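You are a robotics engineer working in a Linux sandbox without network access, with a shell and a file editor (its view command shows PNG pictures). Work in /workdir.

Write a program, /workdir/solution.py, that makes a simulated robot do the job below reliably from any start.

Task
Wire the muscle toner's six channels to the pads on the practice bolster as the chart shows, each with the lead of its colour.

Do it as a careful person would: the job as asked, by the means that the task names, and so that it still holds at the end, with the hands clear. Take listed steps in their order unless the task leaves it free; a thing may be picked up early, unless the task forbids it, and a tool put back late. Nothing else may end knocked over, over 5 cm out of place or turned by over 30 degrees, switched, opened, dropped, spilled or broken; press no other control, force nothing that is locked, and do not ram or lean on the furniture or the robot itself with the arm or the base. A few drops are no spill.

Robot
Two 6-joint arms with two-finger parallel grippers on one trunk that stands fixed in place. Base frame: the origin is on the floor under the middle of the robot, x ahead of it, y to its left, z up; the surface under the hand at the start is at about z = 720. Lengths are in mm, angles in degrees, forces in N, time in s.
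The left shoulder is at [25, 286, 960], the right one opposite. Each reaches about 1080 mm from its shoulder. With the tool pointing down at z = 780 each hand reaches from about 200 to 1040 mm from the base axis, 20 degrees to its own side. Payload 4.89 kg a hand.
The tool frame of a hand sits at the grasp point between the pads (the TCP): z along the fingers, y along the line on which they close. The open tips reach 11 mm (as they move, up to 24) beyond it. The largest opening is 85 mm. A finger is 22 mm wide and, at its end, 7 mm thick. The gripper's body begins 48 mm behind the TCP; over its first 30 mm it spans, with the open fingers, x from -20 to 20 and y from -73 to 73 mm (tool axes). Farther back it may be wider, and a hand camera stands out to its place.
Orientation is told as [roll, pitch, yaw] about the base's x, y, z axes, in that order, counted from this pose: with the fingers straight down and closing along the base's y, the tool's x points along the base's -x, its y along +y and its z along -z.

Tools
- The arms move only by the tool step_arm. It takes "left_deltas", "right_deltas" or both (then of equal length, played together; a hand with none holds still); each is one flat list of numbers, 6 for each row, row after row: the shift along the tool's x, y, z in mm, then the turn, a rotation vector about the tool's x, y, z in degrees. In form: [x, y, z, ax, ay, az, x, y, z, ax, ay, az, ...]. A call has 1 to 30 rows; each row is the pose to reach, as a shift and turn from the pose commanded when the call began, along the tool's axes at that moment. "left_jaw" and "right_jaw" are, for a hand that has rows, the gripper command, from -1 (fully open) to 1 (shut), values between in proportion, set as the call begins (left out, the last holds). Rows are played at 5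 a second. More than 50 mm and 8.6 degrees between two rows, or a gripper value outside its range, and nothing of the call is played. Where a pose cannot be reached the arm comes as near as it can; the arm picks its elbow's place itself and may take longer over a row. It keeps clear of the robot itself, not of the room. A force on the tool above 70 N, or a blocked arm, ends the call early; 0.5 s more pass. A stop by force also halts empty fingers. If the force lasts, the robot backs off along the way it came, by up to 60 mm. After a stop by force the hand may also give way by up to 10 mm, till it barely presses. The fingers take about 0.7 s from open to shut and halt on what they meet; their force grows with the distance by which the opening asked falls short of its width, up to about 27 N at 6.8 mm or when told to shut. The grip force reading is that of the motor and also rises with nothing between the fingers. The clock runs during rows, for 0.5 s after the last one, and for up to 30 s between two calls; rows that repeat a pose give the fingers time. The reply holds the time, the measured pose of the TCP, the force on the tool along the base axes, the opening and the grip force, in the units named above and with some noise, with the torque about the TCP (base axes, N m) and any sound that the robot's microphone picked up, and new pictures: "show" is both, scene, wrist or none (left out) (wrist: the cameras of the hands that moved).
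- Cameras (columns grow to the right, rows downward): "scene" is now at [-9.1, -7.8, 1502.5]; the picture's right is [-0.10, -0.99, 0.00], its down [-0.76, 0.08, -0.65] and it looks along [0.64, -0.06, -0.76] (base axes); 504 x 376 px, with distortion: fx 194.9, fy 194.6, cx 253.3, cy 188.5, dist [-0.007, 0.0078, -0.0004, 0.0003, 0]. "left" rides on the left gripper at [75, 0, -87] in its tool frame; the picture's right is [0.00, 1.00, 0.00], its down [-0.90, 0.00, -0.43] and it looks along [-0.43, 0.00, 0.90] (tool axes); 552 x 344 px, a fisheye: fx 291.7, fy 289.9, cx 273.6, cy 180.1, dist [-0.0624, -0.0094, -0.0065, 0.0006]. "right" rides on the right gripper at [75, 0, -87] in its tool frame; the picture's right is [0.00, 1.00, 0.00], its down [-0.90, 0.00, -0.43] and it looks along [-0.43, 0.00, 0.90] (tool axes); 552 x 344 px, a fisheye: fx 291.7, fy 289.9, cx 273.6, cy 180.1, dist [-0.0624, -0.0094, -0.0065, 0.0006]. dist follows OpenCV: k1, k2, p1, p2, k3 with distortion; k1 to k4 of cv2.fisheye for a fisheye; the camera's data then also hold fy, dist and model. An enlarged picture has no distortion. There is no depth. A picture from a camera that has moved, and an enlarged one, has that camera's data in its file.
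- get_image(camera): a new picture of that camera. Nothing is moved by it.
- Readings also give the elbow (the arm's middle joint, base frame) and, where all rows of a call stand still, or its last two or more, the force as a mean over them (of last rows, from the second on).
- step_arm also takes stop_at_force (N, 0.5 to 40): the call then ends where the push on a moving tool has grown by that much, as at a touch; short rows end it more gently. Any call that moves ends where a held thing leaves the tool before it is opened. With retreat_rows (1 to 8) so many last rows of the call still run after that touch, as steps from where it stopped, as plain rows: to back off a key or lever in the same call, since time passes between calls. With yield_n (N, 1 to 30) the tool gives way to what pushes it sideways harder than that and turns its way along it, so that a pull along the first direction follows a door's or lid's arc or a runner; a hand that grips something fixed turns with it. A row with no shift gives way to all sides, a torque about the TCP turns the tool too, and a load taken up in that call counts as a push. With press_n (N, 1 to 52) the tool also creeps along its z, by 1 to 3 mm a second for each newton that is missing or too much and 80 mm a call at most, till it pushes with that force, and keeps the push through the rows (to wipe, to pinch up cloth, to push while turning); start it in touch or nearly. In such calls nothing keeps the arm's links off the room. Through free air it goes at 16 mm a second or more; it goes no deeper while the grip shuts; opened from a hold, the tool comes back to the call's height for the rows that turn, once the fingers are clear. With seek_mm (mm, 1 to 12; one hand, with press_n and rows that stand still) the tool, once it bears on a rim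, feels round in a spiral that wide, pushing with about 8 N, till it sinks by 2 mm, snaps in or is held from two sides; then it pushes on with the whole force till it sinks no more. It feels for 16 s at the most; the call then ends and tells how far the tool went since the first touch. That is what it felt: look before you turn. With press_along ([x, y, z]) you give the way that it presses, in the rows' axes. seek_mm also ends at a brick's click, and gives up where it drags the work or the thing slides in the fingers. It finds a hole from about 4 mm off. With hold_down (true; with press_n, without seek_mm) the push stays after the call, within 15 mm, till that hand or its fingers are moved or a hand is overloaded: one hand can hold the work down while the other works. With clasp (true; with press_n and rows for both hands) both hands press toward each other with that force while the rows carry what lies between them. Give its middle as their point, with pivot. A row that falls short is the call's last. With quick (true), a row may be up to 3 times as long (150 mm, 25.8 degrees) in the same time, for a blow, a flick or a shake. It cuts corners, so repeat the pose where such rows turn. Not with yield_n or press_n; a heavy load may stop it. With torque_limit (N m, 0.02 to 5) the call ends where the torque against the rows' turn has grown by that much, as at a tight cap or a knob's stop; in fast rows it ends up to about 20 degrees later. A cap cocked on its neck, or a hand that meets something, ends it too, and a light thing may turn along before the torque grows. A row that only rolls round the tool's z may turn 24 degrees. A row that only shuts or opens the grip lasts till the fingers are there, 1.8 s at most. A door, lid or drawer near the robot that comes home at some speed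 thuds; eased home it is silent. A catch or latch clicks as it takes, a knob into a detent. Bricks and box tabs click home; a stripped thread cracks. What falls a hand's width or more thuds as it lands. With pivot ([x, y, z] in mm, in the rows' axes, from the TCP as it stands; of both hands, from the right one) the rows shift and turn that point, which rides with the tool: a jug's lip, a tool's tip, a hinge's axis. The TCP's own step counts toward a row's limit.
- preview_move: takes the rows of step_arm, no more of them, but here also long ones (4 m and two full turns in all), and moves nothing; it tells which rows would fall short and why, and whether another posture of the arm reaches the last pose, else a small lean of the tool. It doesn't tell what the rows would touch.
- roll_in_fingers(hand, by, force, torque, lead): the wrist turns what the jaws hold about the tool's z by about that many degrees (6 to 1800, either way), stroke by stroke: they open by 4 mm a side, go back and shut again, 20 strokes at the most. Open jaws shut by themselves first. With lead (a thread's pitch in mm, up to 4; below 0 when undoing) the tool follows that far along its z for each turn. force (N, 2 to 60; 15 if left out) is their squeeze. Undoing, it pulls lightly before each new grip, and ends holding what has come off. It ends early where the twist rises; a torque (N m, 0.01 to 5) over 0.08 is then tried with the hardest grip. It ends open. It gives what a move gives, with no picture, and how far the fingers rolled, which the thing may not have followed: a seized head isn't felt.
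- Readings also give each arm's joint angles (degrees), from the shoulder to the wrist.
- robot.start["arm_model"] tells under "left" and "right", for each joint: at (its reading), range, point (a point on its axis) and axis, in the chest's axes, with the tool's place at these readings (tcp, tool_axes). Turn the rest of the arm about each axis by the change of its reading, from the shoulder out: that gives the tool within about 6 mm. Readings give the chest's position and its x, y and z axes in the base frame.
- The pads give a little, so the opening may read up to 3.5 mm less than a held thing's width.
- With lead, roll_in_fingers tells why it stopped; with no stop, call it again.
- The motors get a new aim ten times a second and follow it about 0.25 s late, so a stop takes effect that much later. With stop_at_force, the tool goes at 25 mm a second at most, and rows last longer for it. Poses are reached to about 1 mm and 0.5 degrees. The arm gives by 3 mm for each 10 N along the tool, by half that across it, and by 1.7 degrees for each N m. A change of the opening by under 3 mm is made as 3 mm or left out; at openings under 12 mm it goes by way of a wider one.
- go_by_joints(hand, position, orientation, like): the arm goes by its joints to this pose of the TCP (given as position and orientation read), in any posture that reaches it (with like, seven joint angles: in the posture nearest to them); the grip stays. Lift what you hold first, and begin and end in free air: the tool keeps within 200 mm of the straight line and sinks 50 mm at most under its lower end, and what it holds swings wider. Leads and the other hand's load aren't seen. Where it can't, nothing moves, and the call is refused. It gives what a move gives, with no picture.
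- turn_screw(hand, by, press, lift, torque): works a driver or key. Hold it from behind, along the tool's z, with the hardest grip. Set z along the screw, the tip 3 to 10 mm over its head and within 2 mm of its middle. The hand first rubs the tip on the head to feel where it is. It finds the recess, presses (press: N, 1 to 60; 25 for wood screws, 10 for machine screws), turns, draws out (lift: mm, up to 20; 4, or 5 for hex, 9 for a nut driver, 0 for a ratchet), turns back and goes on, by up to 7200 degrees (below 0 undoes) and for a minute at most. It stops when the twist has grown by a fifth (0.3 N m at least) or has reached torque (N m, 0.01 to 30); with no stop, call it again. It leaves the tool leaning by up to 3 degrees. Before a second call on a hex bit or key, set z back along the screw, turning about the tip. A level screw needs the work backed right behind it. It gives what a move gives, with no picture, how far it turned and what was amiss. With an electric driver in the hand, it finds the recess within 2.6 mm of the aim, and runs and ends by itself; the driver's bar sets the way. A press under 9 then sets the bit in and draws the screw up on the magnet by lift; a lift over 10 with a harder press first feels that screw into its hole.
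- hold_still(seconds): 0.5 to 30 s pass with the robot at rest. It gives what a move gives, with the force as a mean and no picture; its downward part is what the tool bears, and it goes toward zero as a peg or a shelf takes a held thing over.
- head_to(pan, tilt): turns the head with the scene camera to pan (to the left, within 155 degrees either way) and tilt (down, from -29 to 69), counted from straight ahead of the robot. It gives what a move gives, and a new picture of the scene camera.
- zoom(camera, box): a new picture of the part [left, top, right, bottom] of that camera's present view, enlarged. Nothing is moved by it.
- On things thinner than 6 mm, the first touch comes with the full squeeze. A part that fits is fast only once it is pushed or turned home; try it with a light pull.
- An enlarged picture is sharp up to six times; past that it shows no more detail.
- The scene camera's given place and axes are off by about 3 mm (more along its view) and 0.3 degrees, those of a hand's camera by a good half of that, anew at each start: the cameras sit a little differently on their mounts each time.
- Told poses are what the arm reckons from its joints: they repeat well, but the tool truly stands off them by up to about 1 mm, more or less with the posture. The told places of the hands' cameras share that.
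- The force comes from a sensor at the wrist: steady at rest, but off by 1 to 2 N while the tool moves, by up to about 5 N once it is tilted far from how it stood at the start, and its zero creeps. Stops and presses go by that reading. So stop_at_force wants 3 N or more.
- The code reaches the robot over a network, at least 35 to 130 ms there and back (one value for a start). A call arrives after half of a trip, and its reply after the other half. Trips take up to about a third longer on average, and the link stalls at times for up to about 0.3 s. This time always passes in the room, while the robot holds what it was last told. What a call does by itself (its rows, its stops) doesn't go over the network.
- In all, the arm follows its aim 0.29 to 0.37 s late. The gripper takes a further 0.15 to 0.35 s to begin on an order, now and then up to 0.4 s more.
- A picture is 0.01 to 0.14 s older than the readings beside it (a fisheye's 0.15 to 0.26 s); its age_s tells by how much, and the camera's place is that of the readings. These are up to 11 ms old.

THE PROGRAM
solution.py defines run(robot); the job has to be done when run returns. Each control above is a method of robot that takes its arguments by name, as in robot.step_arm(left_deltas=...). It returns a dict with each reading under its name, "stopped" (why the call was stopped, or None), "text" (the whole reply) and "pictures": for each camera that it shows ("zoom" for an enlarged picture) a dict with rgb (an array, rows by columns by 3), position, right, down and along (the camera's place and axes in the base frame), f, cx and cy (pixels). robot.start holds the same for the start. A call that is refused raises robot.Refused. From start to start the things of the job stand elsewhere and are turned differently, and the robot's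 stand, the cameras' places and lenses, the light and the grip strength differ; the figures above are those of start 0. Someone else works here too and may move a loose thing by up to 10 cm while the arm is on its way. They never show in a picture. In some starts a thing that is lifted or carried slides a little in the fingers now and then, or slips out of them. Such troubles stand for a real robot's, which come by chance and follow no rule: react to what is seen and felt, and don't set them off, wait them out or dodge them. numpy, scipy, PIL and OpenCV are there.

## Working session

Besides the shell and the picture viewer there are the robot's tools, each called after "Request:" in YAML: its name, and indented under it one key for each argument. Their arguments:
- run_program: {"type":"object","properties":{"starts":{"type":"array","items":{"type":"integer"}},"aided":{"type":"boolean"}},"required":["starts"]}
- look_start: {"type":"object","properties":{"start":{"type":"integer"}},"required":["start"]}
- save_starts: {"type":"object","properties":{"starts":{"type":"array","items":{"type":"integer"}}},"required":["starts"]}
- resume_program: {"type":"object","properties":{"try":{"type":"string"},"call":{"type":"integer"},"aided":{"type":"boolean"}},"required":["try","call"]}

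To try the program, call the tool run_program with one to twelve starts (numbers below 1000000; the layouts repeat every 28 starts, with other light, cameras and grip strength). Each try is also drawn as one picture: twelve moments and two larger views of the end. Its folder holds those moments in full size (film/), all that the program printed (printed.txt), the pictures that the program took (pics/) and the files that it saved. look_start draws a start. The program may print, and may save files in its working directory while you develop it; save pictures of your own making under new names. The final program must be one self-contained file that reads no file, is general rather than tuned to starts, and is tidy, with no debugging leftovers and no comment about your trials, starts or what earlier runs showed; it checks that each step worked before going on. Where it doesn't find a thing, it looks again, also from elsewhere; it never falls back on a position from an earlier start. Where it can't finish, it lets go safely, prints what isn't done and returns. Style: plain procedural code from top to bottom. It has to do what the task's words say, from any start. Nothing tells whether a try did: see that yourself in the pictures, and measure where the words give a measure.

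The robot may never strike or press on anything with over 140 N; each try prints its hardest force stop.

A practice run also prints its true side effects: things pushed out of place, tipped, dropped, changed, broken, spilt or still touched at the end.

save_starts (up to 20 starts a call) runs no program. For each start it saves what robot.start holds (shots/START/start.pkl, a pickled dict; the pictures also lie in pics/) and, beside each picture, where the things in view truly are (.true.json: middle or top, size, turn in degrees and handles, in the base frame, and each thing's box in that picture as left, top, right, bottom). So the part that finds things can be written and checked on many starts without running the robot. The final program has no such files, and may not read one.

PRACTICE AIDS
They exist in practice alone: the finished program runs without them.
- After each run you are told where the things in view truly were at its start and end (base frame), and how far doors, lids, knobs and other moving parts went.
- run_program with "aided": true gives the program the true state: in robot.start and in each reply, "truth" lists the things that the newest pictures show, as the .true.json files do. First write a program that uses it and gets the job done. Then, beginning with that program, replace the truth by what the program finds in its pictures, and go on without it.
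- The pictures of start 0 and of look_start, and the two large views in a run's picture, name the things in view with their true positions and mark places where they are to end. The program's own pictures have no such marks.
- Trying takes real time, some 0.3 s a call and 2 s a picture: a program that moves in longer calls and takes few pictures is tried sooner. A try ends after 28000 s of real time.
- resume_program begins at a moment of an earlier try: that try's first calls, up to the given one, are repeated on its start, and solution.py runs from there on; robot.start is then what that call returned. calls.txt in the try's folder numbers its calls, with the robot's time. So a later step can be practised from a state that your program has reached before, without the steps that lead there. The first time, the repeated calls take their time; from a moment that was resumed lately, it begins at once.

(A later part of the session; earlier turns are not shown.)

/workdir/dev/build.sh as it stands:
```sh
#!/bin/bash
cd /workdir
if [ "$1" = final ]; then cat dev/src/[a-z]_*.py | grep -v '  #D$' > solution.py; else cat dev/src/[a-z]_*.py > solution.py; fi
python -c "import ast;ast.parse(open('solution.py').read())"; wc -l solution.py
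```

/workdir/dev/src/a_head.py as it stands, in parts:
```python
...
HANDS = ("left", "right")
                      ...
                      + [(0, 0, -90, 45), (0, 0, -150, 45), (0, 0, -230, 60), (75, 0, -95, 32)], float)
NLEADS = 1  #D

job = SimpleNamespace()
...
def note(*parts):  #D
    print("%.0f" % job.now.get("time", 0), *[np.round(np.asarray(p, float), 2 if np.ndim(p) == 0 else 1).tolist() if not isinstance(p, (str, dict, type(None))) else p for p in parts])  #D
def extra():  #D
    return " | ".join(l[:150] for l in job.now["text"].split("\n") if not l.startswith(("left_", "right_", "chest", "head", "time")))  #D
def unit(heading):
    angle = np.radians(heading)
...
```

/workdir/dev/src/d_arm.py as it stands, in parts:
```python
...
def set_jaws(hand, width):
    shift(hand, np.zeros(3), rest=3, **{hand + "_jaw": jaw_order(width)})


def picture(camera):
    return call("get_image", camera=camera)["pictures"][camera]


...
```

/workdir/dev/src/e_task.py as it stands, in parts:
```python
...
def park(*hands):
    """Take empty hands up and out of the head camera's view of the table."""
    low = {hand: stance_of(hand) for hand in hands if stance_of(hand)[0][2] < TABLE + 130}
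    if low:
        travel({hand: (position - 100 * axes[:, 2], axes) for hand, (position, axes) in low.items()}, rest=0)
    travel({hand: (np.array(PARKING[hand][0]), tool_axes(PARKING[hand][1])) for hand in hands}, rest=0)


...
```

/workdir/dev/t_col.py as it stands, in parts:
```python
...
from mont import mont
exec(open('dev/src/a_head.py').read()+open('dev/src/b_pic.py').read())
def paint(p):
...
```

```bash
cd /workdir; cat dev/src/d_arm.py dev/src/e_task.py
```

```text
# ---------------------------------------------------------------- moving the arms
# A stance is a position of the TCP with the tool's axes (the columns of a matrix), both in the base frame.

def call(tool, **arguments):
    reply = getattr(job.robot, tool)(**arguments)
    if "left_position" in reply:
        job.now = reply
    return reply


def stance_of(hand):
    turn = Rotation.from_euler("xyz", job.now[hand + "_orientation"], degrees=True)
    return np.array(job.now[hand + "_position"], float), turn.as_matrix() @ DOWN


def force_on(hand):
    return np.array(job.now[hand + "_wrist_force"], float)


def opening(hand):
    return job.now[hand + "_gripper_width"]


def tool_axes(heading, tilt=0.0, roll=0.0):
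    """Axes of a hand that holds a plug of this heading, leaning back by tilt and rolled about the plug."""
    return Rotation.from_euler("ZXY", [heading, roll, -tilt], degrees=True).as_matrix() @ DOWN


def leaning(lean, heading):
    return Rotation.from_rotvec(lean, degrees=True).as_matrix() @ tool_axes(heading)


def lean_and_heading(axes):
    side = np.cross(-UP, axes[:, 2])
    lean = side / max(length(side), 1e-9) * np.degrees(np.arctan2(length(side), -axes[2, 2]))
    upright = Rotation.from_rotvec(-lean, degrees=True).as_matrix() @ axes
    return np.r_[lean, heading_of(-upright[:, 0])]


def arm_model(hand):
    start = job.robot.start
    model, chest, turn = start["arm_model"][hand], np.array(start["chest position"]), np.array(start["chest axes"])
    at, limits, point, axis = (np.array(model[key], float)[JOINTS] for key in ("at", "range", "point", "axis"))
    return SimpleNamespace(at=at, limits=limits, point=point @ turn + chest, axis=axis @ turn / length(axis)[:, None],
                           tcp=np.array(model["tcp"]) @ turn + chest, axes=(np.array(model["tool_axes"]) @ turn).T)


def solve_arm(hand, position, axes):
    """Joint angles for a stance, or None where it is out of reach."""
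    arm = job.arms[hand]
    angles = arm.at.copy()
    for _ in range(40):
        turns = Rotation.from_rotvec(arm.axis * (angles - arm.at)[:, None], degrees=True).as_matrix()
        turn, shift, points, hinges = np.eye(3), np.zeros(3), [], []
        for point, axis, own in zip(arm.point, arm.axis, turns):
            points.append(turn @ point + shift)
            hinges.append(turn @ axis)
            shift, turn = shift + turn @ (point - own @ point), turn @ own
        tcp, tool = turn @ arm.tcp + shift, turn @ arm.axes
        error = np.r_[position - tcp, 200 * np.cross(tool[:, 2], axes[:, 2])]
        if length(error) < 0.5:
            angles[5] = wrap(angles[5] + Rotation.from_matrix(axes @ tool.T).as_rotvec(degrees=True) @ hinges[5])
            return angles
        slope = np.hstack([np.cross(hinges, tcp - np.array(points)), 200 * np.array(hinges)])[:5]
        change = np.degrees(np.linalg.solve(slope @ slope.T + 100 * np.eye(5), slope @ error))
        angles[:5] = np.clip(angles[:5] + change * min(1, 20 / abs(change).max()), *arm.limits[:5].T)
    return None


def reaches(hand, position, axes, bend=22):
    """Whether the arm gets to a stance with its elbow still bent."""
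    angles = solve_arm(hand, position, axes)
    return angles is not None and angles[2] > bend


def wrist_turn(hand, position, axes):
    """The axes nearest to these that the last joint's stops allow, and the turn of the hand's heading to them."""
    angles = solve_arm(hand, position, axes)
    if angles is None:
        raise Trouble(f"the {hand} hand cannot reach a place")
    arm, now = job.arms[hand], job.now[hand + "_joint angles"][6]
    wanted = angles[5] + np.array([-360, 0, 360])
    allowed = np.clip(wanted, *(arm.limits[5] + [3, -3]))
    best = np.argmin(abs(allowed - now) + abs(allowed - wanted) * (6 if job.held[hand] else 20))
    sense = np.sign(arm.axis[5, 2])
    roll = Rotation.from_euler("z", sense * (wanted - allowed)[best], degrees=True).as_matrix()
    return axes @ roll, sense * (allowed[best] - now)


def course(hand, position, axes):
    """Start and end (position, lean, heading) of a straight move, turning the way that the last joint allows."""
    here, now = stance_of(hand)
    axes, turn = wrist_turn(hand, position, axes)
    start, end = np.r_[here, lean_and_heading(now)], np.r_[position, lean_and_heading(axes)]
    end[6] = start[6] + turn + wrap(end[6] - start[6] - turn)
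    return start, end


def jaw_order(width):
    return 1 - 2 * width / 85


def move(goals, step=45.0, rest=1, jaws=None, **options):
    """Take hands (a dict of stances) straight to their goals together; False if a force stopped them."""
    courses = {hand: course(hand, *goal) for hand, goal in goals.items()}
    count = int(np.ceil(max(max(length((b - a)[:3]) / step, length((b - a)[3:]) / 8, 1) for a, b in courses.values())))
    shares = np.arange(1, count + 1) / count
    orders = {hand + "_jaw": jaw_order(width) for hand, width in (jaws or {}).items()}
    for part in np.array_split(shares, (count - 1) // 21 + 1):
        for hand, (start, end) in courses.items():
            here, now = stance_of(hand)
            ways = start + (end - start) * np.r_[part, [1.0] * rest * int(part[-1] == 1)][:, None]
            turns = Rotation.from_matrix([now.T @ leaning(way[3:6], way[6]) for way in ways]).as_rotvec(degrees=True)
            orders[hand + "_deltas"] = np.hstack([(ways[:, :3] - here) @ now, turns]).ravel().tolist()
        call("step_arm", **orders, **options)
        if job.now["stopped"]:
            break
    for hand, goal in goals.items():  #D
        note("move", hand, goal[0], "off", stance_of(hand)[0] - goal[0], job.now[hand + "_orientation"], "F", force_on(hand), "w", opening(hand), "j7", job.now[hand + "_joint angles"][6], extra())  #D
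    return not job.now["stopped"]


def travel(goals, **options):
    """Move through free air, and make sure that the hands got there."""
    free = move(goals, **options)
    if not free or any(length(stance_of(hand)[0] - goal[0]) > 15 for hand, goal in goals.items()):
        raise Trouble("a hand was held up on its way")


def shift(hand, by, rows=1, rest=1, **options):
    """Shift the pose that a hand was last told, and with it any push that it exerts; False if a force stopped it."""
    row = np.r_[np.asarray(by, float) @ stance_of(hand)[1], 0, 0, 0]
    shares = np.r_[np.arange(1, rows + 1) / rows, [1.0] * rest]
    call("step_arm", **{hand + "_deltas": (shares[:, None] * row).ravel().tolist()}, **options)
    note("shift", hand, by, "at", stance_of(hand)[0], "F", force_on(hand), "w", opening(hand), extra())  #D
    return not job.now["stopped"]


def set_jaws(hand, width):
    shift(hand, np.zeros(3), rest=3, **{hand + "_jaw": jaw_order(width)})


def picture(camera):
    return call("get_image", camera=camera)["pictures"][camera]


def enlarged(camera, view, points):
    """An enlarged picture of the part of a camera's present view that holds these points."""
    pixels = project(view, np.asarray(points, float))
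    size = np.array(view["rgb"].shape[1::-1], float)
    shape = size / size[0] if camera == "scene" else np.ones(2)
    half = np.minimum((np.ptp(pixels, axis=0) / shape).max() * shape, size) / 2
    middle = np.clip((pixels.min(0) + pixels.max(0)) / 2, half, size - half)
    return call("zoom", camera=camera, box=np.r_[middle - half, middle + half].tolist())["pictures"]["zoom"]


def box_round(middle, half):
    return middle + half * np.array([[1, 0, 0], [-1, 0, 0], [0, 1, 0], [0, -1, 0]])


# ---------------------------------------------------------------- looking round

def park(*hands):
    """Take empty hands up and out of the head camera's view of the table."""
    low = {hand: stance_of(hand) for hand in hands if stance_of(hand)[0][2] < TABLE + 130}
    if low:
        travel({hand: (position - 100 * axes[:, 2], axes) for hand, (position, axes) in low.items()}, rest=0)
    travel({hand: (np.array(PARKING[hand][0]), tool_axes(PARKING[hand][1])) for hand in hands}, rest=0)


def locate(device, view, whole):
    """Find a device anywhere in the picture of the whole table, then closely; returns the close picture."""
    look = paleness if device is job.chart else brightness
    rough, _ = fit_device(whole, look(whole), device, np.r_[WORK_MIDDLE[:2], 0], (420, 550, 90), 11)
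    close = enlarged("scene", view, box_round(to_base(rough, device.edges[:, :3].mean(0)), 230 if device is job.chart else 190))
    device.pose, score = fit_device(close, look(close), device, rough, (70, 70, 12), 5)
    note("locate", device.name, rough, device.pose, score)  #D
    if score < 0.3:
        raise Trouble(f"the {device.name} is not in sight")
    return close


def survey():
    """Find the toner, the bolster and the chart, and read which lead goes where."""
    for pan, tilt in ((0, 50), (15, 42), (-15, 42)):
        view = call("head_to", pan=pan, tilt=tilt)["pictures"]["scene"]
        whole = enlarged("scene", view, np.vstack([box_round(WORK_MIDDLE + z * UP, 520) for z in (0, 100)]))
        try:
            locate(job.toner, view, whole)
            pads = locate(job.bolster, view, whole)
            job.wiring = read_chart(locate(job.chart, view, whole), job.chart, pads, job.bolster)
        except Trouble:
            continue
        if job.wiring:
            return
    raise Trouble("the toner, the bolster and the chart could not all be made out")


def to_device(device, points):
    away = points - to_base(device.pose, np.zeros(3))
    return np.stack([away @ unit(device.pose[2]), away @ unit(device.pose[2] - 90), away[..., 2]], -1)


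def room_round(points):
    """Distance from each point to the nearest of the toner, the bolster and the chart's board."""
    def from_box(local, low, high):
        return length(np.maximum(np.maximum(low - local, local - high), 0))

    board = to_device(job.chart, points) @ np.array([[0.866, 0, -0.5], on_chart(1, 0), on_chart(0, 1)]).T
    bolster = to_device(job.bolster, points)
    return np.min([from_box(to_device(job.toner, points), (0, -139, 0), (149, 139, 92)),
                   from_box(bolster, (-16, -157, 0), (72, 157, 42)), from_box(bolster, (0, -133, 0), (56, 133, 69)),
                   from_box(board, (-3, -210, 0), (3, 210, 300))], 0)


def loose_plugs(pic, mask, middle, size, step):
    """Plugs that lie on the table, without those printed on the chart or seated in a device."""
    plugs = []
    for plug in find_plugs(pic, mask, middle, size, step):
        sight = np.asarray(pic["position"]) - plug.place
        line = plug.place + np.arange(0, 300, 4)[:, None] * sight / sight[2]
        seated = any(length(line - seat(device, colour)).min() < 22 for colour, device in seated_ends())
        if plug.score > 0.5 and not seated and room_round(line).min() > 0:
            plugs.append(plug)
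    return plugs


def seated_ends():
    return [(colour, device) for colour in LEADS for device in (job.toner, job.bolster) if (colour, device.name) in job.seated]


def hole_of(device, colour):
    return device.holes[job.wiring[colour][device is job.bolster]]


def seat(device, colour, back=0.0, up=0.0):
    """The place of a lead's plug when it is home in a device, or that far before and above it."""
    return to_base(device.pose, hole_of(device, colour) + (-BARREL - back, 0, up))


def find_leads(colours):
    """The loose plugs of these colours, as the head camera sees them."""
    view = picture("scene")
    known = [plug.place for colour in colours for plug in job.plugs.get(colour, [])]
    if not known:
        whole = enlarged("scene", view, box_round(WORK_MIDDLE, 520))
        masks = colour_masks(whole)
        known = [plug.place for colour in colours for plug in loose_plugs(whole, masks[colour], WORK_MIDDLE, 1040, 2.0)[:2]]
    if not known:
        raise Trouble("no loose plug is in sight")
    middle = (np.min(known, 0) + np.max(known, 0)) / 2
    half = max(220, np.ptp(known, axis=0).max() / 2 + 80)
    pic = enlarged("scene", view, box_round(middle, half))
    masks = colour_masks(pic)
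    for colour in colours:
        job.plugs[colour] = loose_plugs(pic, masks[colour], middle, 3 * half, 1.2)[:2]
        note("plugs", colour, *[np.r_[p.place[:2], p.heading, p.score * 10] for p in job.plugs[colour]])  #D


# ---------------------------------------------------------------- picking up plugs

def grasp_stance(hand, plug):
    """The stance in which the fingertips stand on the table on either side of a plug's barrel."""
    axes = tool_axes(plug.heading, TILT[hand])
    height = FINGERTIP * -axes[2, 2] + 11 * abs(axes[2, 0])
    return plug.place - 3 * unit(plug.heading) + axes[:, 2] * (height - RADIUS) / axes[2, 2], axes


def hand_room(position, axes):
    return (room_round(position + HAND_SHAPE[:, :3] @ axes.T) - HAND_SHAPE[:, 3]).min()


def can_take(hand, plug):
    position, axes = grasp_stance(hand, plug)
    return reaches(hand, position, axes, 15) and reaches(hand, position + 70 * UP, axes, 10) and hand_room(position, axes) > 0


def look_closely(hand, colour, plug):
    """Bring the hand over a plug and find it again with the hand's camera."""
    for height in (65, 65, 65, 65):
        position, axes = grasp_stance(hand, plug)
        over = position + height * UP + (20 - 2 * TILT[hand]) * unit(plug.heading)
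        if length((stance_of(hand)[0] - over)[:2]) > 80:
            travel({hand: (over + 50 * UP, axes)} if reaches(hand, over + 50 * UP, axes, 5) else {hand: (over, axes)}, rest=0, jaws={hand: 24})
        travel({hand: (over, axes)}, rest=2, jaws={hand: 24})
        pic = picture(hand)
        plugs = loose_plugs(pic, colour_masks(pic)[colour], plug.place, 300, 0.7)
        note("close", colour, *[np.r_[p.place[:2], p.heading, p.score * 10] for p in plugs])  #D
        if not plugs:
            break
        seen = max(plugs, key=lambda other: other.score - length(other.place - plug.place) / 120)
        if length(seen.place - plug.place) < 35 and abs(wrap(seen.heading - plug.heading)) < 30:
            return seen
        plug = seen
    raise Trouble(f"the {colour} plug is not where it was")


def pick(hand, colour, plug):
    """Take a plug by its barrel, as deep between the fingers as the table allows, and lift it."""
    plug = look_closely(hand, colour, plug)
    low, axes = grasp_stance(hand, plug)
    travel({hand: (low + 20 * UP, axes)}, step=25)
    move({hand: (low + 5.5 * UP, axes)}, step=5, rest=0, stop_at_force=4)
    set_jaws(hand, 16)
    shift(hand, -10 * UP, rows=4, rest=0, stop_at_force=3.5)
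    raised = stance_of(hand)[0][2] - low[2]
    shift(hand, 1.8 * UP, rest=0)
    set_jaws(hand, 0)
    position, axes = stance_of(hand)
    lying = plug.place + (raised if abs(raised) < 2 else 0) * UP
    offset = axes.T @ (lying - position) * (1, 0, 1)
    note("PICK", hand, colour, "raised", raised, "width", opening(hand), "offset", offset)  #D
    if raised > 6 or not 11 < opening(hand) < 13.4:
        set_jaws(hand, 22)
        travel({hand: (position + 70 * UP, axes)})
        raise Trouble(f"the {colour} plug did not come between the fingers")
    job.held[hand] = SimpleNamespace(colour=colour, offset=offset, tilt=TILT[hand])
    carry({hand: (position + 60 * UP, axes)}, step=20)


def carry(goals, step=35.0, **options):
    """Move hands that hold plugs, and forget those that have slipped out on the way."""
    free = move(goals, step=step, **options)
    lost = [hand for hand in HANDS if job.held[hand] and opening(hand) < 9]
    for hand in lost:
        job.held[hand] = None
    if lost:
        raise Trouble("a plug has slipped out of the fingers")
    if not free:
        raise Trouble("a hand was held up on its way")


def holding(hand, place, heading, rolls=(0, 10, 20, 30, 40)):
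    """The stance that puts the held plug at a place, rolled about the plug as far as the arm's reach demands."""
    grip = job.held[hand]
    for roll in rolls:
        axes = tool_axes(heading, grip.tilt, roll)
        if reaches(hand, place - axes @ grip.offset, axes):
            break
    return place - axes @ grip.offset, axes


# ---------------------------------------------------------------- plugging in

def refit(hand, device):
    """Find a device again from the hand that hovers before it."""
    pic = picture(hand)
    image = brightness(pic)
    hidden = cv2.dilate(sum(colour_masks(pic).values()), None, iterations=2)
    cv2.fillPoly(hidden, [FINGERS_IN_VIEW], 1)
    image[hidden > 0] = np.nan
    pose, score = fit_device(pic, image, device, device.pose, (110, 110, 12), 5)
    note("refit", hand, device.name, pose, "by", pose - device.pose, "score", score)  #D
    if score < 0.15:
        raise Trouble(f"the {device.name} is not where it was")
    device.pose = pose
    return pic


def slot_view(hand):
    """An enlarged picture of the held plug and what lies before it, seen between the fingers."""
    return call("zoom", camera=hand, box=[228, 205, 320, 297])["pictures"]["zoom"]


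def measure_grip(hand, pic):
    """Correct the record of where the plug sits in the fingers by the front edge of its barrel."""
    grip = job.held[hand]
    position, axes = stance_of(hand)
    own = axes @ tool_axes(0, grip.tilt).T
    top = position + axes @ grip.offset + RADIUS * own[:, 2]
    mask = sample(pic, colour_masks(pic)[grip.colour], grid(top + 10 * own[:, 0], own[:, 1], own[:, 0], 24, 40, 0.1))
    rows = np.flatnonzero((mask > 0.5).sum(1) > 30)
    if len(rows) < 30:
        raise Trouble(f"the {grip.colour} plug is not seen in the fingers")
    front = rows.max() / 10 - 10 + 0.3
    columns = np.flatnonzero(mask[max(0, rows.max() - 110):rows.max() - 60].mean(0) > 0.5)
    aside = (columns.min() + columns.max()) / 20 - 12
    grip.offset = grip.offset + axes.T @ own @ (front - BARREL, aside, 0)
    note("grip", hand, "front", front - BARREL, "aside", aside, "wide", np.ptp(columns) / 10)  #D


def find_hole(pic, device, hole):
    """The pixel of the dark hole that is expected at a point of a device's front, or None."""
    points = grid(hole, unit(device.pose[2] - 90), UP, 22, 22, 0.2)
    face = cv2.GaussianBlur(sample(pic, brightness(pic), points), (0, 0), 3)
    spokes = [(int(round(18 * np.sin(t))), int(round(18 * np.cos(t)))) for t in np.radians(np.arange(0, 360, 45))]
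    core = cv2.GaussianBlur(face, (0, 0), 4)
    contrast = np.sort([np.roll(face, spoke, (0, 1)) for spoke in spokes], 0)[1] - core
    contrast = contrast[18:-18, 18:-18]
    row, column = np.unravel_index(contrast.argmax(), contrast.shape)
    note("hole", (column + 18) * 0.2 - 11, (row + 18) * 0.2 - 11, "contrast", contrast.max())  #D
    return project(pic, points[row + 18, column + 18]) if contrast.max() > 0.15 else None


def plug_place(hand):
    position, axes = stance_of(hand)
    return position + axes @ job.held[hand].offset


def steer(hand, place):
    """Shift the held plug to a place, to within half a millimetre."""
    for _ in range(3):
        error = place - plug_place(hand)
        if length(error) < 0.5:
            return
        shift(hand, error, rows=int(length(error) / 15) + 1)


def hover_stance(hand, device):
    return holding(hand, seat(device, job.held[hand].colour, 35, 80), device.pose[2])


def start_plug(hand, device):
    """From above the hole, bring the pin before it and slide it in until it meets the catch."""
    colour = job.held[hand].colour
    inward = unit(device.pose[2])
    carry({hand: holding(hand, seat(device, colour, 22), device.pose[2])}, step=20, rest=2)
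    pic = slot_view(hand)
    measure_grip(hand, pic)
    hole = to_base(device.pose, hole_of(device, colour))
    pixel = find_hole(pic, device, hole)
    if pixel is not None:
        hole = on_plane(pic, pixel, hole, UP)
    for attempt in range(4):
        steer(hand, hole - (TIP + 4) * inward)
        shift(hand, 16 * inward, rows=5, rest=0, stop_at_force=7)
        depth = (plug_place(hand) - hole) @ inward + TIP
        note("START", hand, colour, attempt, "depth", depth, "F", force_on(hand) @ inward, force_on(hand)[2])  #D
        if depth > 3.5:
            return
        pic = slot_view(hand)
        tip = plug_place(hand) + TIP * inward
        pixel = find_hole(pic, device, tip)
        shift(hand, -5 * inward)
        if pixel is not None:
            hole = on_plane(pic, pixel, tip, inward)
    raise Trouble(f"the {colour} plug does not go into the {device.name}")


def push_home(hand, device):
    """Push a started plug on until it snaps in; False if the device gives way first."""
    inward = unit(device.pose[2])
    begun = stance_of(hand)[0]
    snapped, hardest = False, 0
    for _ in range(20):
        shift(hand, 2 * inward)
        snapped = "snap" in job.now["text"]
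        push, gone = -force_on(hand) @ inward, (stance_of(hand)[0] - begun) @ inward
        note("   push", push, "gone", gone)  #D
        if snapped or push > 45 or (gone > 7 and push < hardest + 0.5):
            break
        hardest = max(hardest, push)
    note("HOME", hand, device.name, hole_of(device, job.held[hand].colour)[1], snapped, "hardest", hardest, "gone", gone)  #D
    shift(hand, -push / 2.2 * inward)
    return snapped


def let_go(hand):
    position, axes = stance_of(hand)
    set_jaws(hand, 24)
    job.held[hand] = None
    travel({hand: (position - 85 * axes[:, 2], axes)}, step=25, rest=0)


def hold_down(hand, point, axes):
    """Press the shut fingers on a point of a device's top, so that it does not slide."""
    touch = point - FINGERTIP * axes[:, 2]
    travel({hand: (touch + 70 * UP - 30 * axes[:, 2], axes)}, jaws={hand: 0}, rest=0)
    travel({hand: (touch + 18 * UP, axes)}, step=25)
    if shift(hand, -30 * UP, rows=6, rest=0, stop_at_force=5):
        raise Trouble("the fingers did not meet the device's top")
    shift(hand, np.zeros(3), rest=7, press_n=32, press_along=(-UP @ axes).tolist(), hold_down=True)


def lift_off(hand):
    position, axes = stance_of(hand)
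    move({hand: (position + 60 * UP - 40 * axes[:, 2], axes)}, step=25, rest=0)


def hold_bolster(colour):
    pad = job.bolster.holes[max(0, job.wiring[colour][1] - 2)]
    hold_down("left", to_base(job.bolster.pose, pad + (36, 0, 14)), tool_axes(job.bolster.pose[2], 0, -30))


def wire(colour):
    first, second = sorted(job.plugs[colour], key=lambda plug: (not can_take("left", plug), to_device(job.bolster, plug.place) @ (1, 1, 0)))
    pick("left", colour, first)
    heading = job.bolster.pose[2]
    aside = to_device(job.bolster, second.place) + (-110, -180, 120)
    carry({"left": (to_base(job.bolster.pose, aside), stance_of("left")[1])})
    pick("right", colour, second)
    carry({hand: (stance_of(hand)[0] * (1, 1, 0) + (TABLE + 340) * UP, stance_of(hand)[1]) for hand in HANDS})
    for height in (330, 140):
        carry({hand: holding(hand, to_base(job.bolster.pose, (-140, across, height)), heading) for hand, across in zip(HANDS, (-170, 90))})
    picture("scene")  #D
    carry({"left": hover_stance("left", job.toner), "right": hover_stance("right", job.bolster)}, rest=2)
    refit("left", job.toner)
    start_plug("left", job.toner)
    if push_home("left", job.toner):
        job.seated.add((colour, "toner"))
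    let_go("left")
    refit("right", job.bolster)
    hold_bolster(colour)
    start_plug("right", job.bolster)
    if push_home("right", job.bolster):
        job.seated.add((colour, "bolster"))
    let_go("right")
    lift_off("left")
    park(*HANDS)


def run(robot):
    job.robot, job.now = robot, robot.start
    job.arms = {hand: arm_model(hand) for hand in HANDS}
    job.toner, job.bolster, job.chart = toner_model(), bolster_model(), chart_model()
    job.held, job.plugs, job.seated = dict.fromkeys(HANDS), {}, set()
    park(*HANDS)
    survey()
    todo = list(LEADS)
    for _ in range(NLEADS):
        find_leads(todo)
        colour = max((c for c in todo if len(job.plugs[c]) == 2), key=lambda c: (any(can_take("left", p) for p in job.plugs[c]), sum(to_device(job.bolster, p.place)[1] for p in job.plugs[c])))
        todo.remove(colour)
        try:
            wire(colour)
        except Trouble as trouble:
            print("TROUBLE", trouble)
            break
    picture("scene")
```

Request:
run_program:
  starts: [0]

```text
start 0: the program ran to its end; ended at 125 s after 77 calls; force stops 0; side effects: none; picture: runs/014_start0/film.png
truly, at the start (base frame, mm): red toner lead middle [550.0, -215.0, 724.0]; red toner plug middle [521.0, -15.0, 726.0], turned 12.0 degrees; red toner plug middle [512.0, -80.0, 726.0], turned 12.0 degrees; blue toner lead middle [615.0, -268.0, 723.0]; blue toner plug middle [473.0, -125.0, 726.0], turned 58.0 degrees; blue toner plug middle [512.0, -175.0, 726.0], turned 58.0 degrees; yellow toner lead middle [786.0, -203.0, 723.0]; yellow toner plug middle [643.0, -56.0, 726.0], turned 48.0 degrees; yellow toner plug middle [679.0, -118.0, 726.0], turned 44.0 degrees; green toner lead middle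 [546.0, -281.0, 723.0]; green toner plug middle [406.0, -143.0, 726.0], turned 45.0 degrees; green toner plug middle [431.0, -193.0, 726.0], turned 45.0 degrees; purple toner lead middle [727.0, -190.0, 723.0]; purple toner plug middle [579.0, -56.0, 726.0], turned 49.0 degrees; purple toner plug middle [609.0, -109.0, 726.0], turned 50.0 degrees; orange toner lead middle [720.0, -325.0, 722.0]
truly, at the end (base frame, mm): red toner lead middle [544.0, -205.0, 722.0]; red toner plug middle [521.0, -5.0, 726.0], turned 7.0 degrees; red toner plug middle [510.0, -67.0, 726.0], turned 9.0 degrees; blue toner lead middle [608.0, -240.0, 724.0]; blue toner plug middle [461.0, -111.0, 726.0], turned 72.0 degrees; yellow toner lead middle [786.0, -203.0, 723.0]; yellow toner plug middle [679.0, -118.0, 726.0], turned 44.0 degrees; green toner lead middle [726.0, 379.0, 734.0]; green toner plug middle [927.0, 359.0, 756.0], turned -138.0 degrees; green toner plug middle [755.0, 201.0, 776.0], turned -139.0 degrees; purple toner lead middle [727.0, -190.0, 723.0]; purple toner plug middle [609.0, -109.0, 726.0], turned 50.0 degrees; orange toner lead middle [719.0, -324.0, 722.0]; orange toner plug middle [599.0, -164.0, 726.0], turned 40.0 degrees; orange toner plug middle [618.0, -222.0, 726.0], turned 39.0 degrees
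2.2 right joints allow a turn about the tool's z of: [90.0, -250.0]
107 shift right [10.6, -12.0, 0.0] at [743.9, 206.9, 794.3] F [-1.0, 0.8, 0.7] w 12.2 right joints allow a turn about the tool's z of: [90.0, -250.0] | stopped in row 5 (right hand): the force on the tool changed by as much as was asked; the commanded pose now lies on the row's line, as far along as t
107 START right green 0.0 depth 7.78 F -1.26 0.7
109 shift right [1.3, -1.5, 0.0] at [744.0, 207.0, 794.2] F [-3.4, 3.2, 0.8] w 12.2 right joints allow a turn about the tool's z of: [90.0, -250.0]
109    push 4.65 gone -0.01
110 shift right [1.3, -1.5, 0.0] at [744.5, 206.3, 794.3] F [-4.4, 6.2, 0.6] w 12.2 right joints allow a turn about the tool's z of: [90.0, -250.0]
110    push 7.56 gone 0.85
111 shift right [1.3, -1.5, 0.0] at [744.9, 205.8, 794.3] F [-6.8, 8.7, 1.6] w 12.2 right joints allow a turn about the tool's z of: [90.0, -250.0]
111    push 11.02 gone 1.49
112 shift right [1.3, -1.5, 0.0] at [746.0, 204.7, 794.2] F [-5.1, 8.2, 0.4] w 12.2 right joints allow a turn about the tool's z of: [90.0, -250.0]
112    push 9.53 gone 3.04
113 shift right [1.3, -1.5, 0.0] at [747.2, 203.4, 794.3] F [-7.2, 8.9, 1.5] w 12.2 right joints allow a turn about the tool's z of: [90.0, -250.0] | heard: snap
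113    push 11.44 gone 4.81
113 HOME right bolster -69.0 1.0 hardest 11.02 gone 4.81
114 shift right [-3.4, 3.9, -0.0] at [747.4, 203.3, 794.0] F [1.4, 1.7, 0.7] w 12.2 right joints allow a turn about the tool's z of: [90.0, -250.0]
116 shift right [0.0, 0.0, 0.0] at [746.7, 203.3, 793.8] F [-0.3, 0.3, 1.1] w 24.1 right joints allow a turn about the tool's z of: [90.0, -250.0]
118 move right [736.4, 193.6, 877.7] off [-0.1, -0.2, -0.0] [10.0, 0.0, -48.6] F [0.4, 0.6, 0.2] w 24.1 j7 82.0 right joints allow a turn about the tool's z of: [90.0, -250.0]
119 move left [847.7, 222.3, 903.5] off [-2.6, -3.2, -17.5] [-30.0, 0.2, -48.5] F [-1.3, 0.7, -1.4] w 0.0 j7 -53.3 left joints allow a turn about the tool's z of: [120.0, -220.0]
125 move left [430.0, 440.0, 980.0] off [1.1, 1.7, -0.2] [-0.3, 0.0, -45.3] F [0.0, 0.1, -0.3] w 0.0 j7 -69.8 left joints allow a turn about the tool's z of: [100.0, -240.0] | right joints allow a turn about the tool's z of: [260.0, -80.0]
125 move right [430.0, -500.0, 980.0] off [-1.9, 0.2, 0.1] [0.1, -0.1, 59.9] F [0.0, 0.5, 0.0] w 24.1 j7 -93.0 left joints allow a turn about the tool's z of: [100.0, -240.0] | right joints allow a turn about the tool's z of: [260.0, -80.0]
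```

```bash
cd /workdir; sed -e 's/\(left\|right\) joints allow a turn about the tool.s z of: \[[^]]*\]//g' runs/014_start0/printed.txt | cut -c1-200
```

```text
2 move left [430.0, 440.0, 980.0] off [-0.8, -0.2, -0.3] [-0.2, 0.0, -45.0] F [-0.2, -0.2, 0.0] w 85.0 j7 -69.4  | 
2 move right [430.0, -500.0, 980.0] off [-0.5, -0.5, -0.2] [0.2, -0.2, 60.1] F [0.1, 0.7, 0.0] w 85.0 j7 -93.2  | 
4 locate toner [947.8, 368.3, -47.9] [945.9, 367.1, -47.9] 0.6
4 locate bolster [707.1, 146.9, -48.3] [705.2, 145.7, -48.6] 0.75
4 locate chart [988.3, 22.5, -43.1] [986.4, 21.6, -42.9] 0.76
likeness [0.99 0.95 0.96 0.98 0.92 0.99] [ 0.56 -0.04  0.75  0.67  0.7   0.71] [1. 1. 1. 1. 1. 1.]
4 plugs red [515.6, -16.6, 100.0, 8.9] [507.2, -80.2, 100.0, 8.8]
4 plugs blue [509.6, -175.0, 148.0, 7.5] [472.4, -125.8, 144.0, 7.5]
4 plugs yellow [675.2, -118.6, 136.0, 8.4] [639.2, -56.2, 140.0, 8.4]
4 plugs green [426.8, -193.0, 136.0, 8.6] [402.8, -143.8, 136.0, 8.3]
4 plugs purple [575.6, -56.2, 140.0, 9.0] [605.6, -109.0, 140.0, 8.9]
4 plugs orange [594.8, -164.2, 128.0, 8.5] [617.6, -224.2, 128.0, 8.3]
24 move left [407.3, -148.2, 859.8] off [0.2, 0.4, 0.9] [-1.0, -10.1, 141.3] F [-0.3, 0.6, 0.6] w 24.5 j7 -172.0 
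26 move left [407.3, -148.2, 809.8] off [0.5, -0.8, 0.2] [-0.5, -9.9, 141.4] F [-0.4, 0.2, 0.7] w 24.5 j7 -172.1 
26 close green [432.6, -193.1, 132.0, 8.9] [408.1, -143.4, 136.0, 8.8]
28 move left [412.6, -147.8, 764.8] off [0.2, 0.8, 0.0] [-1.2, -9.8, 141.5] F [0.1, 0.3, 1.2] w 24.5 j7 -172.1 
29 move left [412.6, -147.8, 750.3] off [-0.3, -0.2, 0.1] [-0.9, -10.2, 141.9] F [-0.3, 0.3, 0.9] w 24.5 j7 -171.8 
31 shift left [0.0, 0.0, 0.0] at [412.4, -147.9, 750.2] F [-0.2, 0.5, 0.8] w 16.4 
32 shift left [-0.0, -0.0, -10.0] at [412.2, -148.0, 745.6] F [0.2, 0.4, 2.2] w 16.4  | stopped in row 4 (left hand): the force on the tool changed by as much as was asked; the commanded pose now lies
33 shift left [0.0, 0.0, 1.8] at [412.3, -147.9, 747.7] F [0.1, -0.2, 0.4] w 16.4 
35 shift left [0.0, 0.0, 0.0] at [412.3, -147.9, 747.8] F [-0.2, 0.2, 0.9] w 12.2 
35 PICK left green raised 0.84 width 12.2 offset [-2.3, -0.0, 21.7]
37 move left [412.3, -147.9, 807.8] off [0.0, -0.1, -0.6] [-0.9, -10.2, 141.9] F [0.0, 0.4, 0.0] w 12.2 j7 -171.8 
39 move left [489.0, 8.6, 846.0] off [-0.7, 0.2, 0.5] [-3.5, -9.6, 156.6] F [-0.1, 0.0, 0.0] w 12.2 j7 -171.8 
42 move right [414.6, -181.2, 858.2] off [-0.4, -0.0, -0.5] [0.2, -0.2, 135.8] F [0.3, -0.2, 0.3] w 24.5 j7 -120.1 
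43 move right [414.6, -181.2, 808.2] off [0.6, 0.3, 0.4] [-0.3, 0.1, 136.3] F [0.1, -0.2, 0.3] w 24.5 j7 -120.6 
43 close green [432.1, -195.4, 128.0, 8.1]
45 move right [433.9, -197.8, 763.2] off [0.2, -0.6, 0.0] [0.0, -0.1, 127.9] F [0.1, 0.0, 0.3] w 24.5 j7 -115.2 
47 move right [433.9, -197.8, 748.7] off [0.1, 0.8, 0.1] [-0.1, 0.0, 127.9] F [-0.1, 0.1, 0.4] w 24.5 j7 -115.1 
48 shift right [0.0, 0.0, 0.0] at [434.0, -196.9, 748.8] F [0.0, -0.2, 0.4] w 16.4 
50 shift right [-0.0, -0.0, -10.0] at [433.9, -197.6, 744.0] F [0.0, -0.4, 0.7] w 16.4  | stopped in row 4 (right hand): the force on the tool changed by as much as was asked; the commanded pose now l
51 shift right [0.0, 0.0, 1.8] at [434.1, -197.6, 746.3] F [-0.2, -0.2, 0.2] w 16.4 
53 shift right [0.0, 0.0, 0.0] at [434.1, -197.6, 746.3] F [0.1, -0.2, 0.4] w 12.2 
53 PICK right green raised 0.8 width 12.2 offset [-3.1, 0.0, 19.5]
55 move right [434.1, -197.6, 806.3] off [-0.3, -0.1, -0.3] [0.2, 0.4, 127.9] F [0.2, 0.0, -0.7] w 12.2 j7 -114.9 
57 move left [488.1, 8.6, 1060.0] off [-0.5, 0.1, -0.7] [-3.4, -9.6, 156.6] F [-0.2, 0.4, 0.4] w 12.2 j7 -171.8  | 
57 move right [433.8, -197.7, 1060.0] off [-0.4, -0.8, -0.2] [0.2, 0.4, 127.9] F [-0.5, 0.0, -0.4] w 12.2 j7 -115.0  | 
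64 move left [736.1, 367.6, 1071.0] off [0.4, 0.1, -0.8] [-0.2, -9.8, -48.6] F [-0.3, -0.2, -0.6] w 12.2 j7 -58.3  | 
64 move right [543.1, 193.4, 1069.5] off [-0.1, -0.3, -0.9] [-0.4, -0.2, -48.5] F [-0.2, 0.1, -0.3] w 12.2 j7 90.4  | 
66 move left [736.1, 367.6, 881.0] off [-0.3, -0.9, 0.0] [0.0, -10.0, -48.7] F [-0.2, -0.5, -0.1] w 12.2 j7 -58.3  | 
66 move right [543.1, 193.4, 879.5] off [1.5, 0.6, 0.4] [0.2, -0.1, -48.4] F [0.0, -0.2, 0.2] w 12.2 j7 90.3  | 
68 move left [893.1, 393.5, 856.0] off [0.3, 0.0, 0.0] [0.2, -10.2, -47.8] F [-0.6, -0.5, 0.0] w 12.2 j7 -57.3  | 
68 move right [720.0, 228.2, 874.2] off [-0.4, -0.6, -0.5] [10.0, 0.3, -48.7] F [-0.4, 0.2, 0.2] w 12.2 j7 84.7  | 
68 refit left toner [948.1, 363.6, -48.1] by [2.2, -3.4, -0.2] score 0.36
71 move left [904.0, 380.5, 776.0] off [-0.5, -0.4, 0.3] [-0.2, -9.8, -48.3] F [-0.3, -0.4, 0.2] w 12.2 j7 -56.7 
71 grip left front -2.0 aside -1.25 wide 10.3
71 hole -0.8 0.2 contrast 0.81
72 shift left [7.7, -4.4, -0.3] at [911.1, 376.3, 775.9] F [-0.6, -0.1, -0.3] w 12.2 
74 shift left [0.1, -0.6, 0.1] at [911.1, 375.3, 775.9] F [-0.1, 0.0, -0.4] w 12.2 
75 shift left [10.7, -11.9, 0.0] at [912.0, 374.9, 776.4] F [-0.1, -0.2, -0.2] w 12.2  | stopped in row 3 (left hand): the force on the tool changed by as much as was asked; the commanded pose now lie
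75 START left green 0.0 depth -2.82 F 0.08 -0.2
75 hole -0.4 2.8 contrast 0.46
76 shift left [-3.3, 3.7, -0.0] at [908.9, 378.1, 776.1] F [-0.1, -0.4, -0.5] w 12.2 
77 shift left [0.8, 0.0, 3.1] at [910.1, 378.9, 779.3] F [0.0, -0.4, -0.4] w 12.2 
78 shift left [-0.4, -0.8, -0.1] at [909.1, 377.8, 779.2] F [0.0, -0.2, -0.8] w 12.2 
79 shift left [0.6, 0.3, 0.0] at [910.0, 377.8, 779.2] F [-0.1, -0.2, -0.6] w 12.2 
81 shift left [10.7, -11.9, 0.0] at [918.0, 368.8, 778.3] F [0.8, -0.5, -0.3] w 12.2  | stopped in row 5 (left hand): the force on the tool changed by as much as was asked; the commanded pose now lies
81 START left green 1.0 depth 8.4 F 0.91 -0.3
82 shift left [1.3, -1.5, 0.0] at [917.9, 368.9, 778.1] F [-3.0, 2.1, -1.8] w 12.2 
82    push 3.57 gone -0.14
84 shift left [1.3, -1.5, 0.0] at [918.3, 368.6, 778.3] F [-8.9, 5.6, -0.5] w 12.2 
84    push 10.11 gone 0.35
85 shift left [1.3, -1.5, 0.0] at [919.0, 368.3, 778.4] F [-10.9, 6.2, -1.1] w 12.2 
85    push 11.9 gone 1.04
86 shift left [1.3, -1.5, 0.0] at [919.9, 366.7, 778.5] F [-11.6, 6.9, -1.4] w 12.2 
86    push 12.88 gone 2.83
87 shift left [1.3, -1.5, 0.0] at [921.1, 365.3, 778.4] F [-11.9, 7.4, -1.0] w 12.2  | heard: snap
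87    push 13.46 gone 4.68
87 HOME left toner 21.5 1.0 hardest 12.88 gone 4.68
88 shift left [-4.1, 4.6, -0.0] at [920.8, 365.4, 778.0] F [3.2, -2.3, -3.6] w 12.2 
91 shift left [0.0, 0.0, 0.0] at [920.8, 365.4, 778.0] F [-0.4, -0.1, -0.3] w 24.1 
92 move left [910.9, 376.9, 861.6] off [-1.0, 0.6, 1.7] [-0.3, -10.2, -48.2] F [-0.1, -0.3, -0.3] w 24.1 j7 -56.5 
92 refit right bolster [711.5, 148.8, -48.7] by [6.2, 3.1, -0.2] score 0.31
95 move left [841.7, 215.2, 905.1] off [1.8, -0.5, -1.2] [-29.6, 0.0, -48.5] F [-0.7, 0.9, -1.3] w 0.0 j7 -52.9 
96 move left [830.4, 205.3, 827.1] off [-1.0, -0.5, -0.3] [-30.1, 0.1, -48.5] F [-0.6, 1.0, -0.9] w 0.0 j7 -52.4 
99 shift left [-0.0, -0.0, -30.0] at [830.1, 205.9, 810.4] F [-1.0, 1.8, 2.3] w 0.0  | stopped in row 6 (left hand): the force on the tool changed by as much as was asked; the commanded pose now lies 
101 shift left [0.0, 0.0, 0.0] at [831.5, 207.5, 808.6] F [-2.9, 5.9, 32.6] w 0.0 
104 move right [735.0, 221.5, 794.2] off [0.6, 0.1, -0.4] [10.0, 0.2, -48.7] F [-0.1, -0.2, 0.7] w 12.2 j7 83.7 
104 grip right front -3.4 aside -0.25 wide 10.7
104 hole 3.0 -4.4 contrast 0.43
106 shift right [0.2, -6.0, 0.4] at [735.9, 215.4, 794.5] F [-0.1, 0.3, 0.2] w 12.2 
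107 shift right [10.6, -12.0, 0.0] at [743.9, 206.9, 794.3] F [-1.0, 0.8, 0.7] w 12.2  | stopped in row 5 (right hand): the force on the tool changed by as much as was asked; the commanded pose now li
107 START right green 0.0 depth 7.78 F -1.26 0.7
109 shift right [1.3, -1.5, 0.0] at [744.0, 207.0, 794.2] F [-3.4, 3.2, 0.8] w 12.2 
109    push 4.65 gone -0.01
110 shift right [1.3, -1.5, 0.0] at [744.5, 206.3, 794.3] F [-4.4, 6.2, 0.6] w 12.2 
110    push 7.56 gone 0.85
111 shift right [1.3, -1.5, 0.0] at [744.9, 205.8, 794.3] F [-6.8, 8.7, 1.6] w 12.2 
111    push 11.02 gone 1.49
112 shift right [1.3, -1.5, 0.0] at [746.0, 204.7, 794.2] F [-5.1, 8.2, 0.4] w 12.2 
112    push 9.53 gone 3.04
113 shift right [1.3, -1.5, 0.0] at [747.2, 203.4, 794.3] F [-7.2, 8.9, 1.5] w 12.2  | heard: snap
113    push 11.44 gone 4.81
113 HOME right bolster -69.0 1.0 hardest 11.02 gone 4.81
114 shift right [-3.4, 3.9, -0.0] at [747.4, 203.3, 794.0] F [1.4, 1.7, 0.7] w 12.2 
116 shift right [0.0, 0.0, 0.0] at [746.7, 203.3, 793.8] F [-0.3, 0.3, 1.1] w 24.1 
118 move right [736.4, 193.6, 877.7] off [-0.1, -0.2, -0.0] [10.0, 0.0, -48.6] F [0.4, 0.6, 0.2] w 24.1 j7 82.0 
119 move left [847.7, 222.3, 903.5] off [-2.6, -3.2, -17.5] [-30.0, 0.2, -48.5] F [-1.3, 0.7, -1.4] w 0.0 j7 -53.3 
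125 move left [430.0, 440.0, 980.0] off [1.1, 1.7, -0.2] [-0.3, 0.0, -45.3] F [0.0, 0.1, -0.3] w 0.0 j7 -69.8  | 
125 move right [430.0, -500.0, 980.0] off [-1.9, 0.2, 0.1] [0.1, -0.1, 59.9] F [0.0, 0.5, 0.0] w 24.1 j7 -93.0  | 
```

View /workdir/runs/014_start0/film.png

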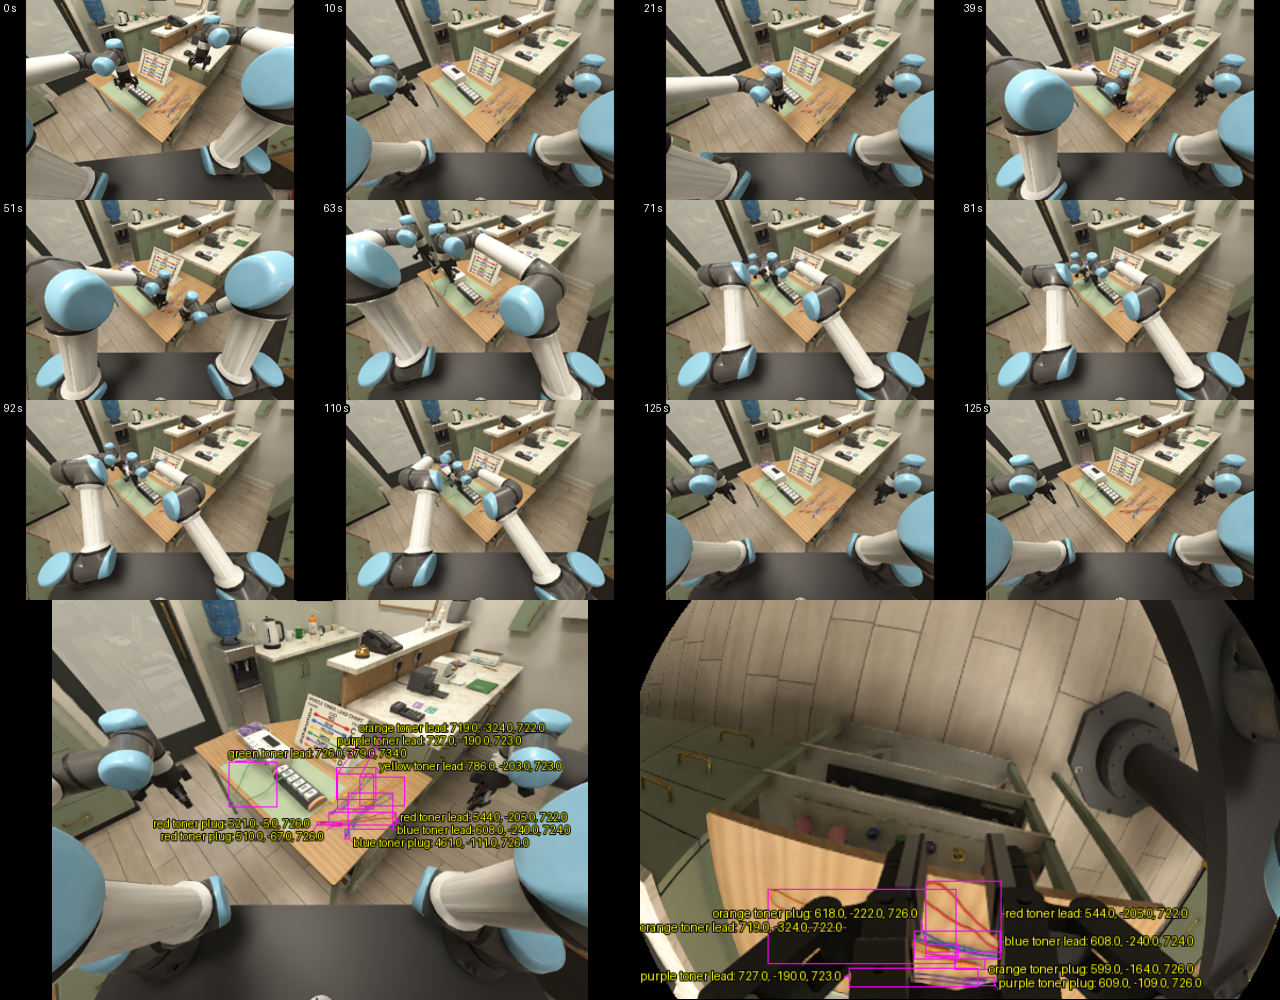

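```bash
cd /workdir; python - <<'E'
import re
p='dev/src/a_head.py'; s=open(p).read()
s=s.replace('NLEADS = 1','NLEADS = 6')
s=s.replace('''l[:150] for l in job.now["text"].split("\\n") if not l.startswith(("left_", "right_", "chest", "head", "time")))''','''l[:60] for l in job.now["text"].split("\\n") if l and not l.startswith(("left_", "right_", "chest", "head", "time", "left joints", "right joints")))''')
open(p,'w').write(s)
p='dev/src/e_task.py'; s=open(p).read()
s=s.replace('''            print("TROUBLE", trouble)
            break
''','''            note("TROUBLE", colour, str(trouble))
            picture("scene")
            for hand in HANDS:
                if job.held[hand]:
                    set_jaws(hand, 24)
                    job.held[hand] = None
            try:
                park(*HANDS)
            except Trouble:
                break
''')
s=s.replace('''        colour = max((c for c in todo if len(job.plugs[c]) == 2), key''','''        if not any(len(job.plugs[c]) == 2 for c in todo):
            break
        colour = max((c for c in todo if len(job.plugs[c]) == 2), key''')
open(p,'w').write(s)
E
dev/build.sh; cat runs/014_start0/calls.txt | head -30 | cut -c1-150; ls runs/014_start0 runs/014_start0/pics
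```

```text
855 solution.py
1 2.3 s step_arm
2 3.5 s head_to
3 3.6 s zoom
4 6.7 s zoom
5 9.9 s zoom
6 13.3 s zoom
7 13.9 s get_image
8 14.0 s zoom
9 15.7 s zoom
10 21.2 s step_arm
11 24.1 s step_arm
12 25.7 s step_arm
13 25.8 s get_image
14 27.6 s step_arm
15 28.9 s step_arm
16 30.9 s step_arm
17 32.3 s step_arm
18 33.3 s step_arm
19 35.3 s step_arm
20 36.8 s step_arm
21 39.0 s step_arm
22 41.8 s step_arm
23 43.3 s step_arm
24 43.4 s get_image
25 45.2 s step_arm
26 46.6 s step_arm
27 48.5 s step_arm
28 50.0 s step_arm
29 50.9 s step_arm
30 53.0 s step_arm
runs/014_start0:
calls.txt
film
film.png
pics
printed.txt
solution.py

runs/014_start0/pics:
000_left.json
000_left.png
000_right.json
000_right.png
000_scene.json
000_scene.png
002_scene.json
002_scene.png
003_zoom.json
003_zoom.png
004_zoom.json
004_zoom.png
005_zoom.json
005_zoom.png
007_zoom.json
007_zoom.png
008_scene.json
008_scene.png
009_zoom.json
009_zoom.png
010_zoom.json
010_zoom.png
015_left.json
015_left.png
029_right.json
029_right.png
045_scene.json
045_scene.png
047_left.json
047_left.png
050_zoom.json
050_zoom.png
054_zoom.json
054_zoom.png
072_right.json
072_right.png
080_zoom.json
080_zoom.png
096_scene.json
096_scene.png
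```

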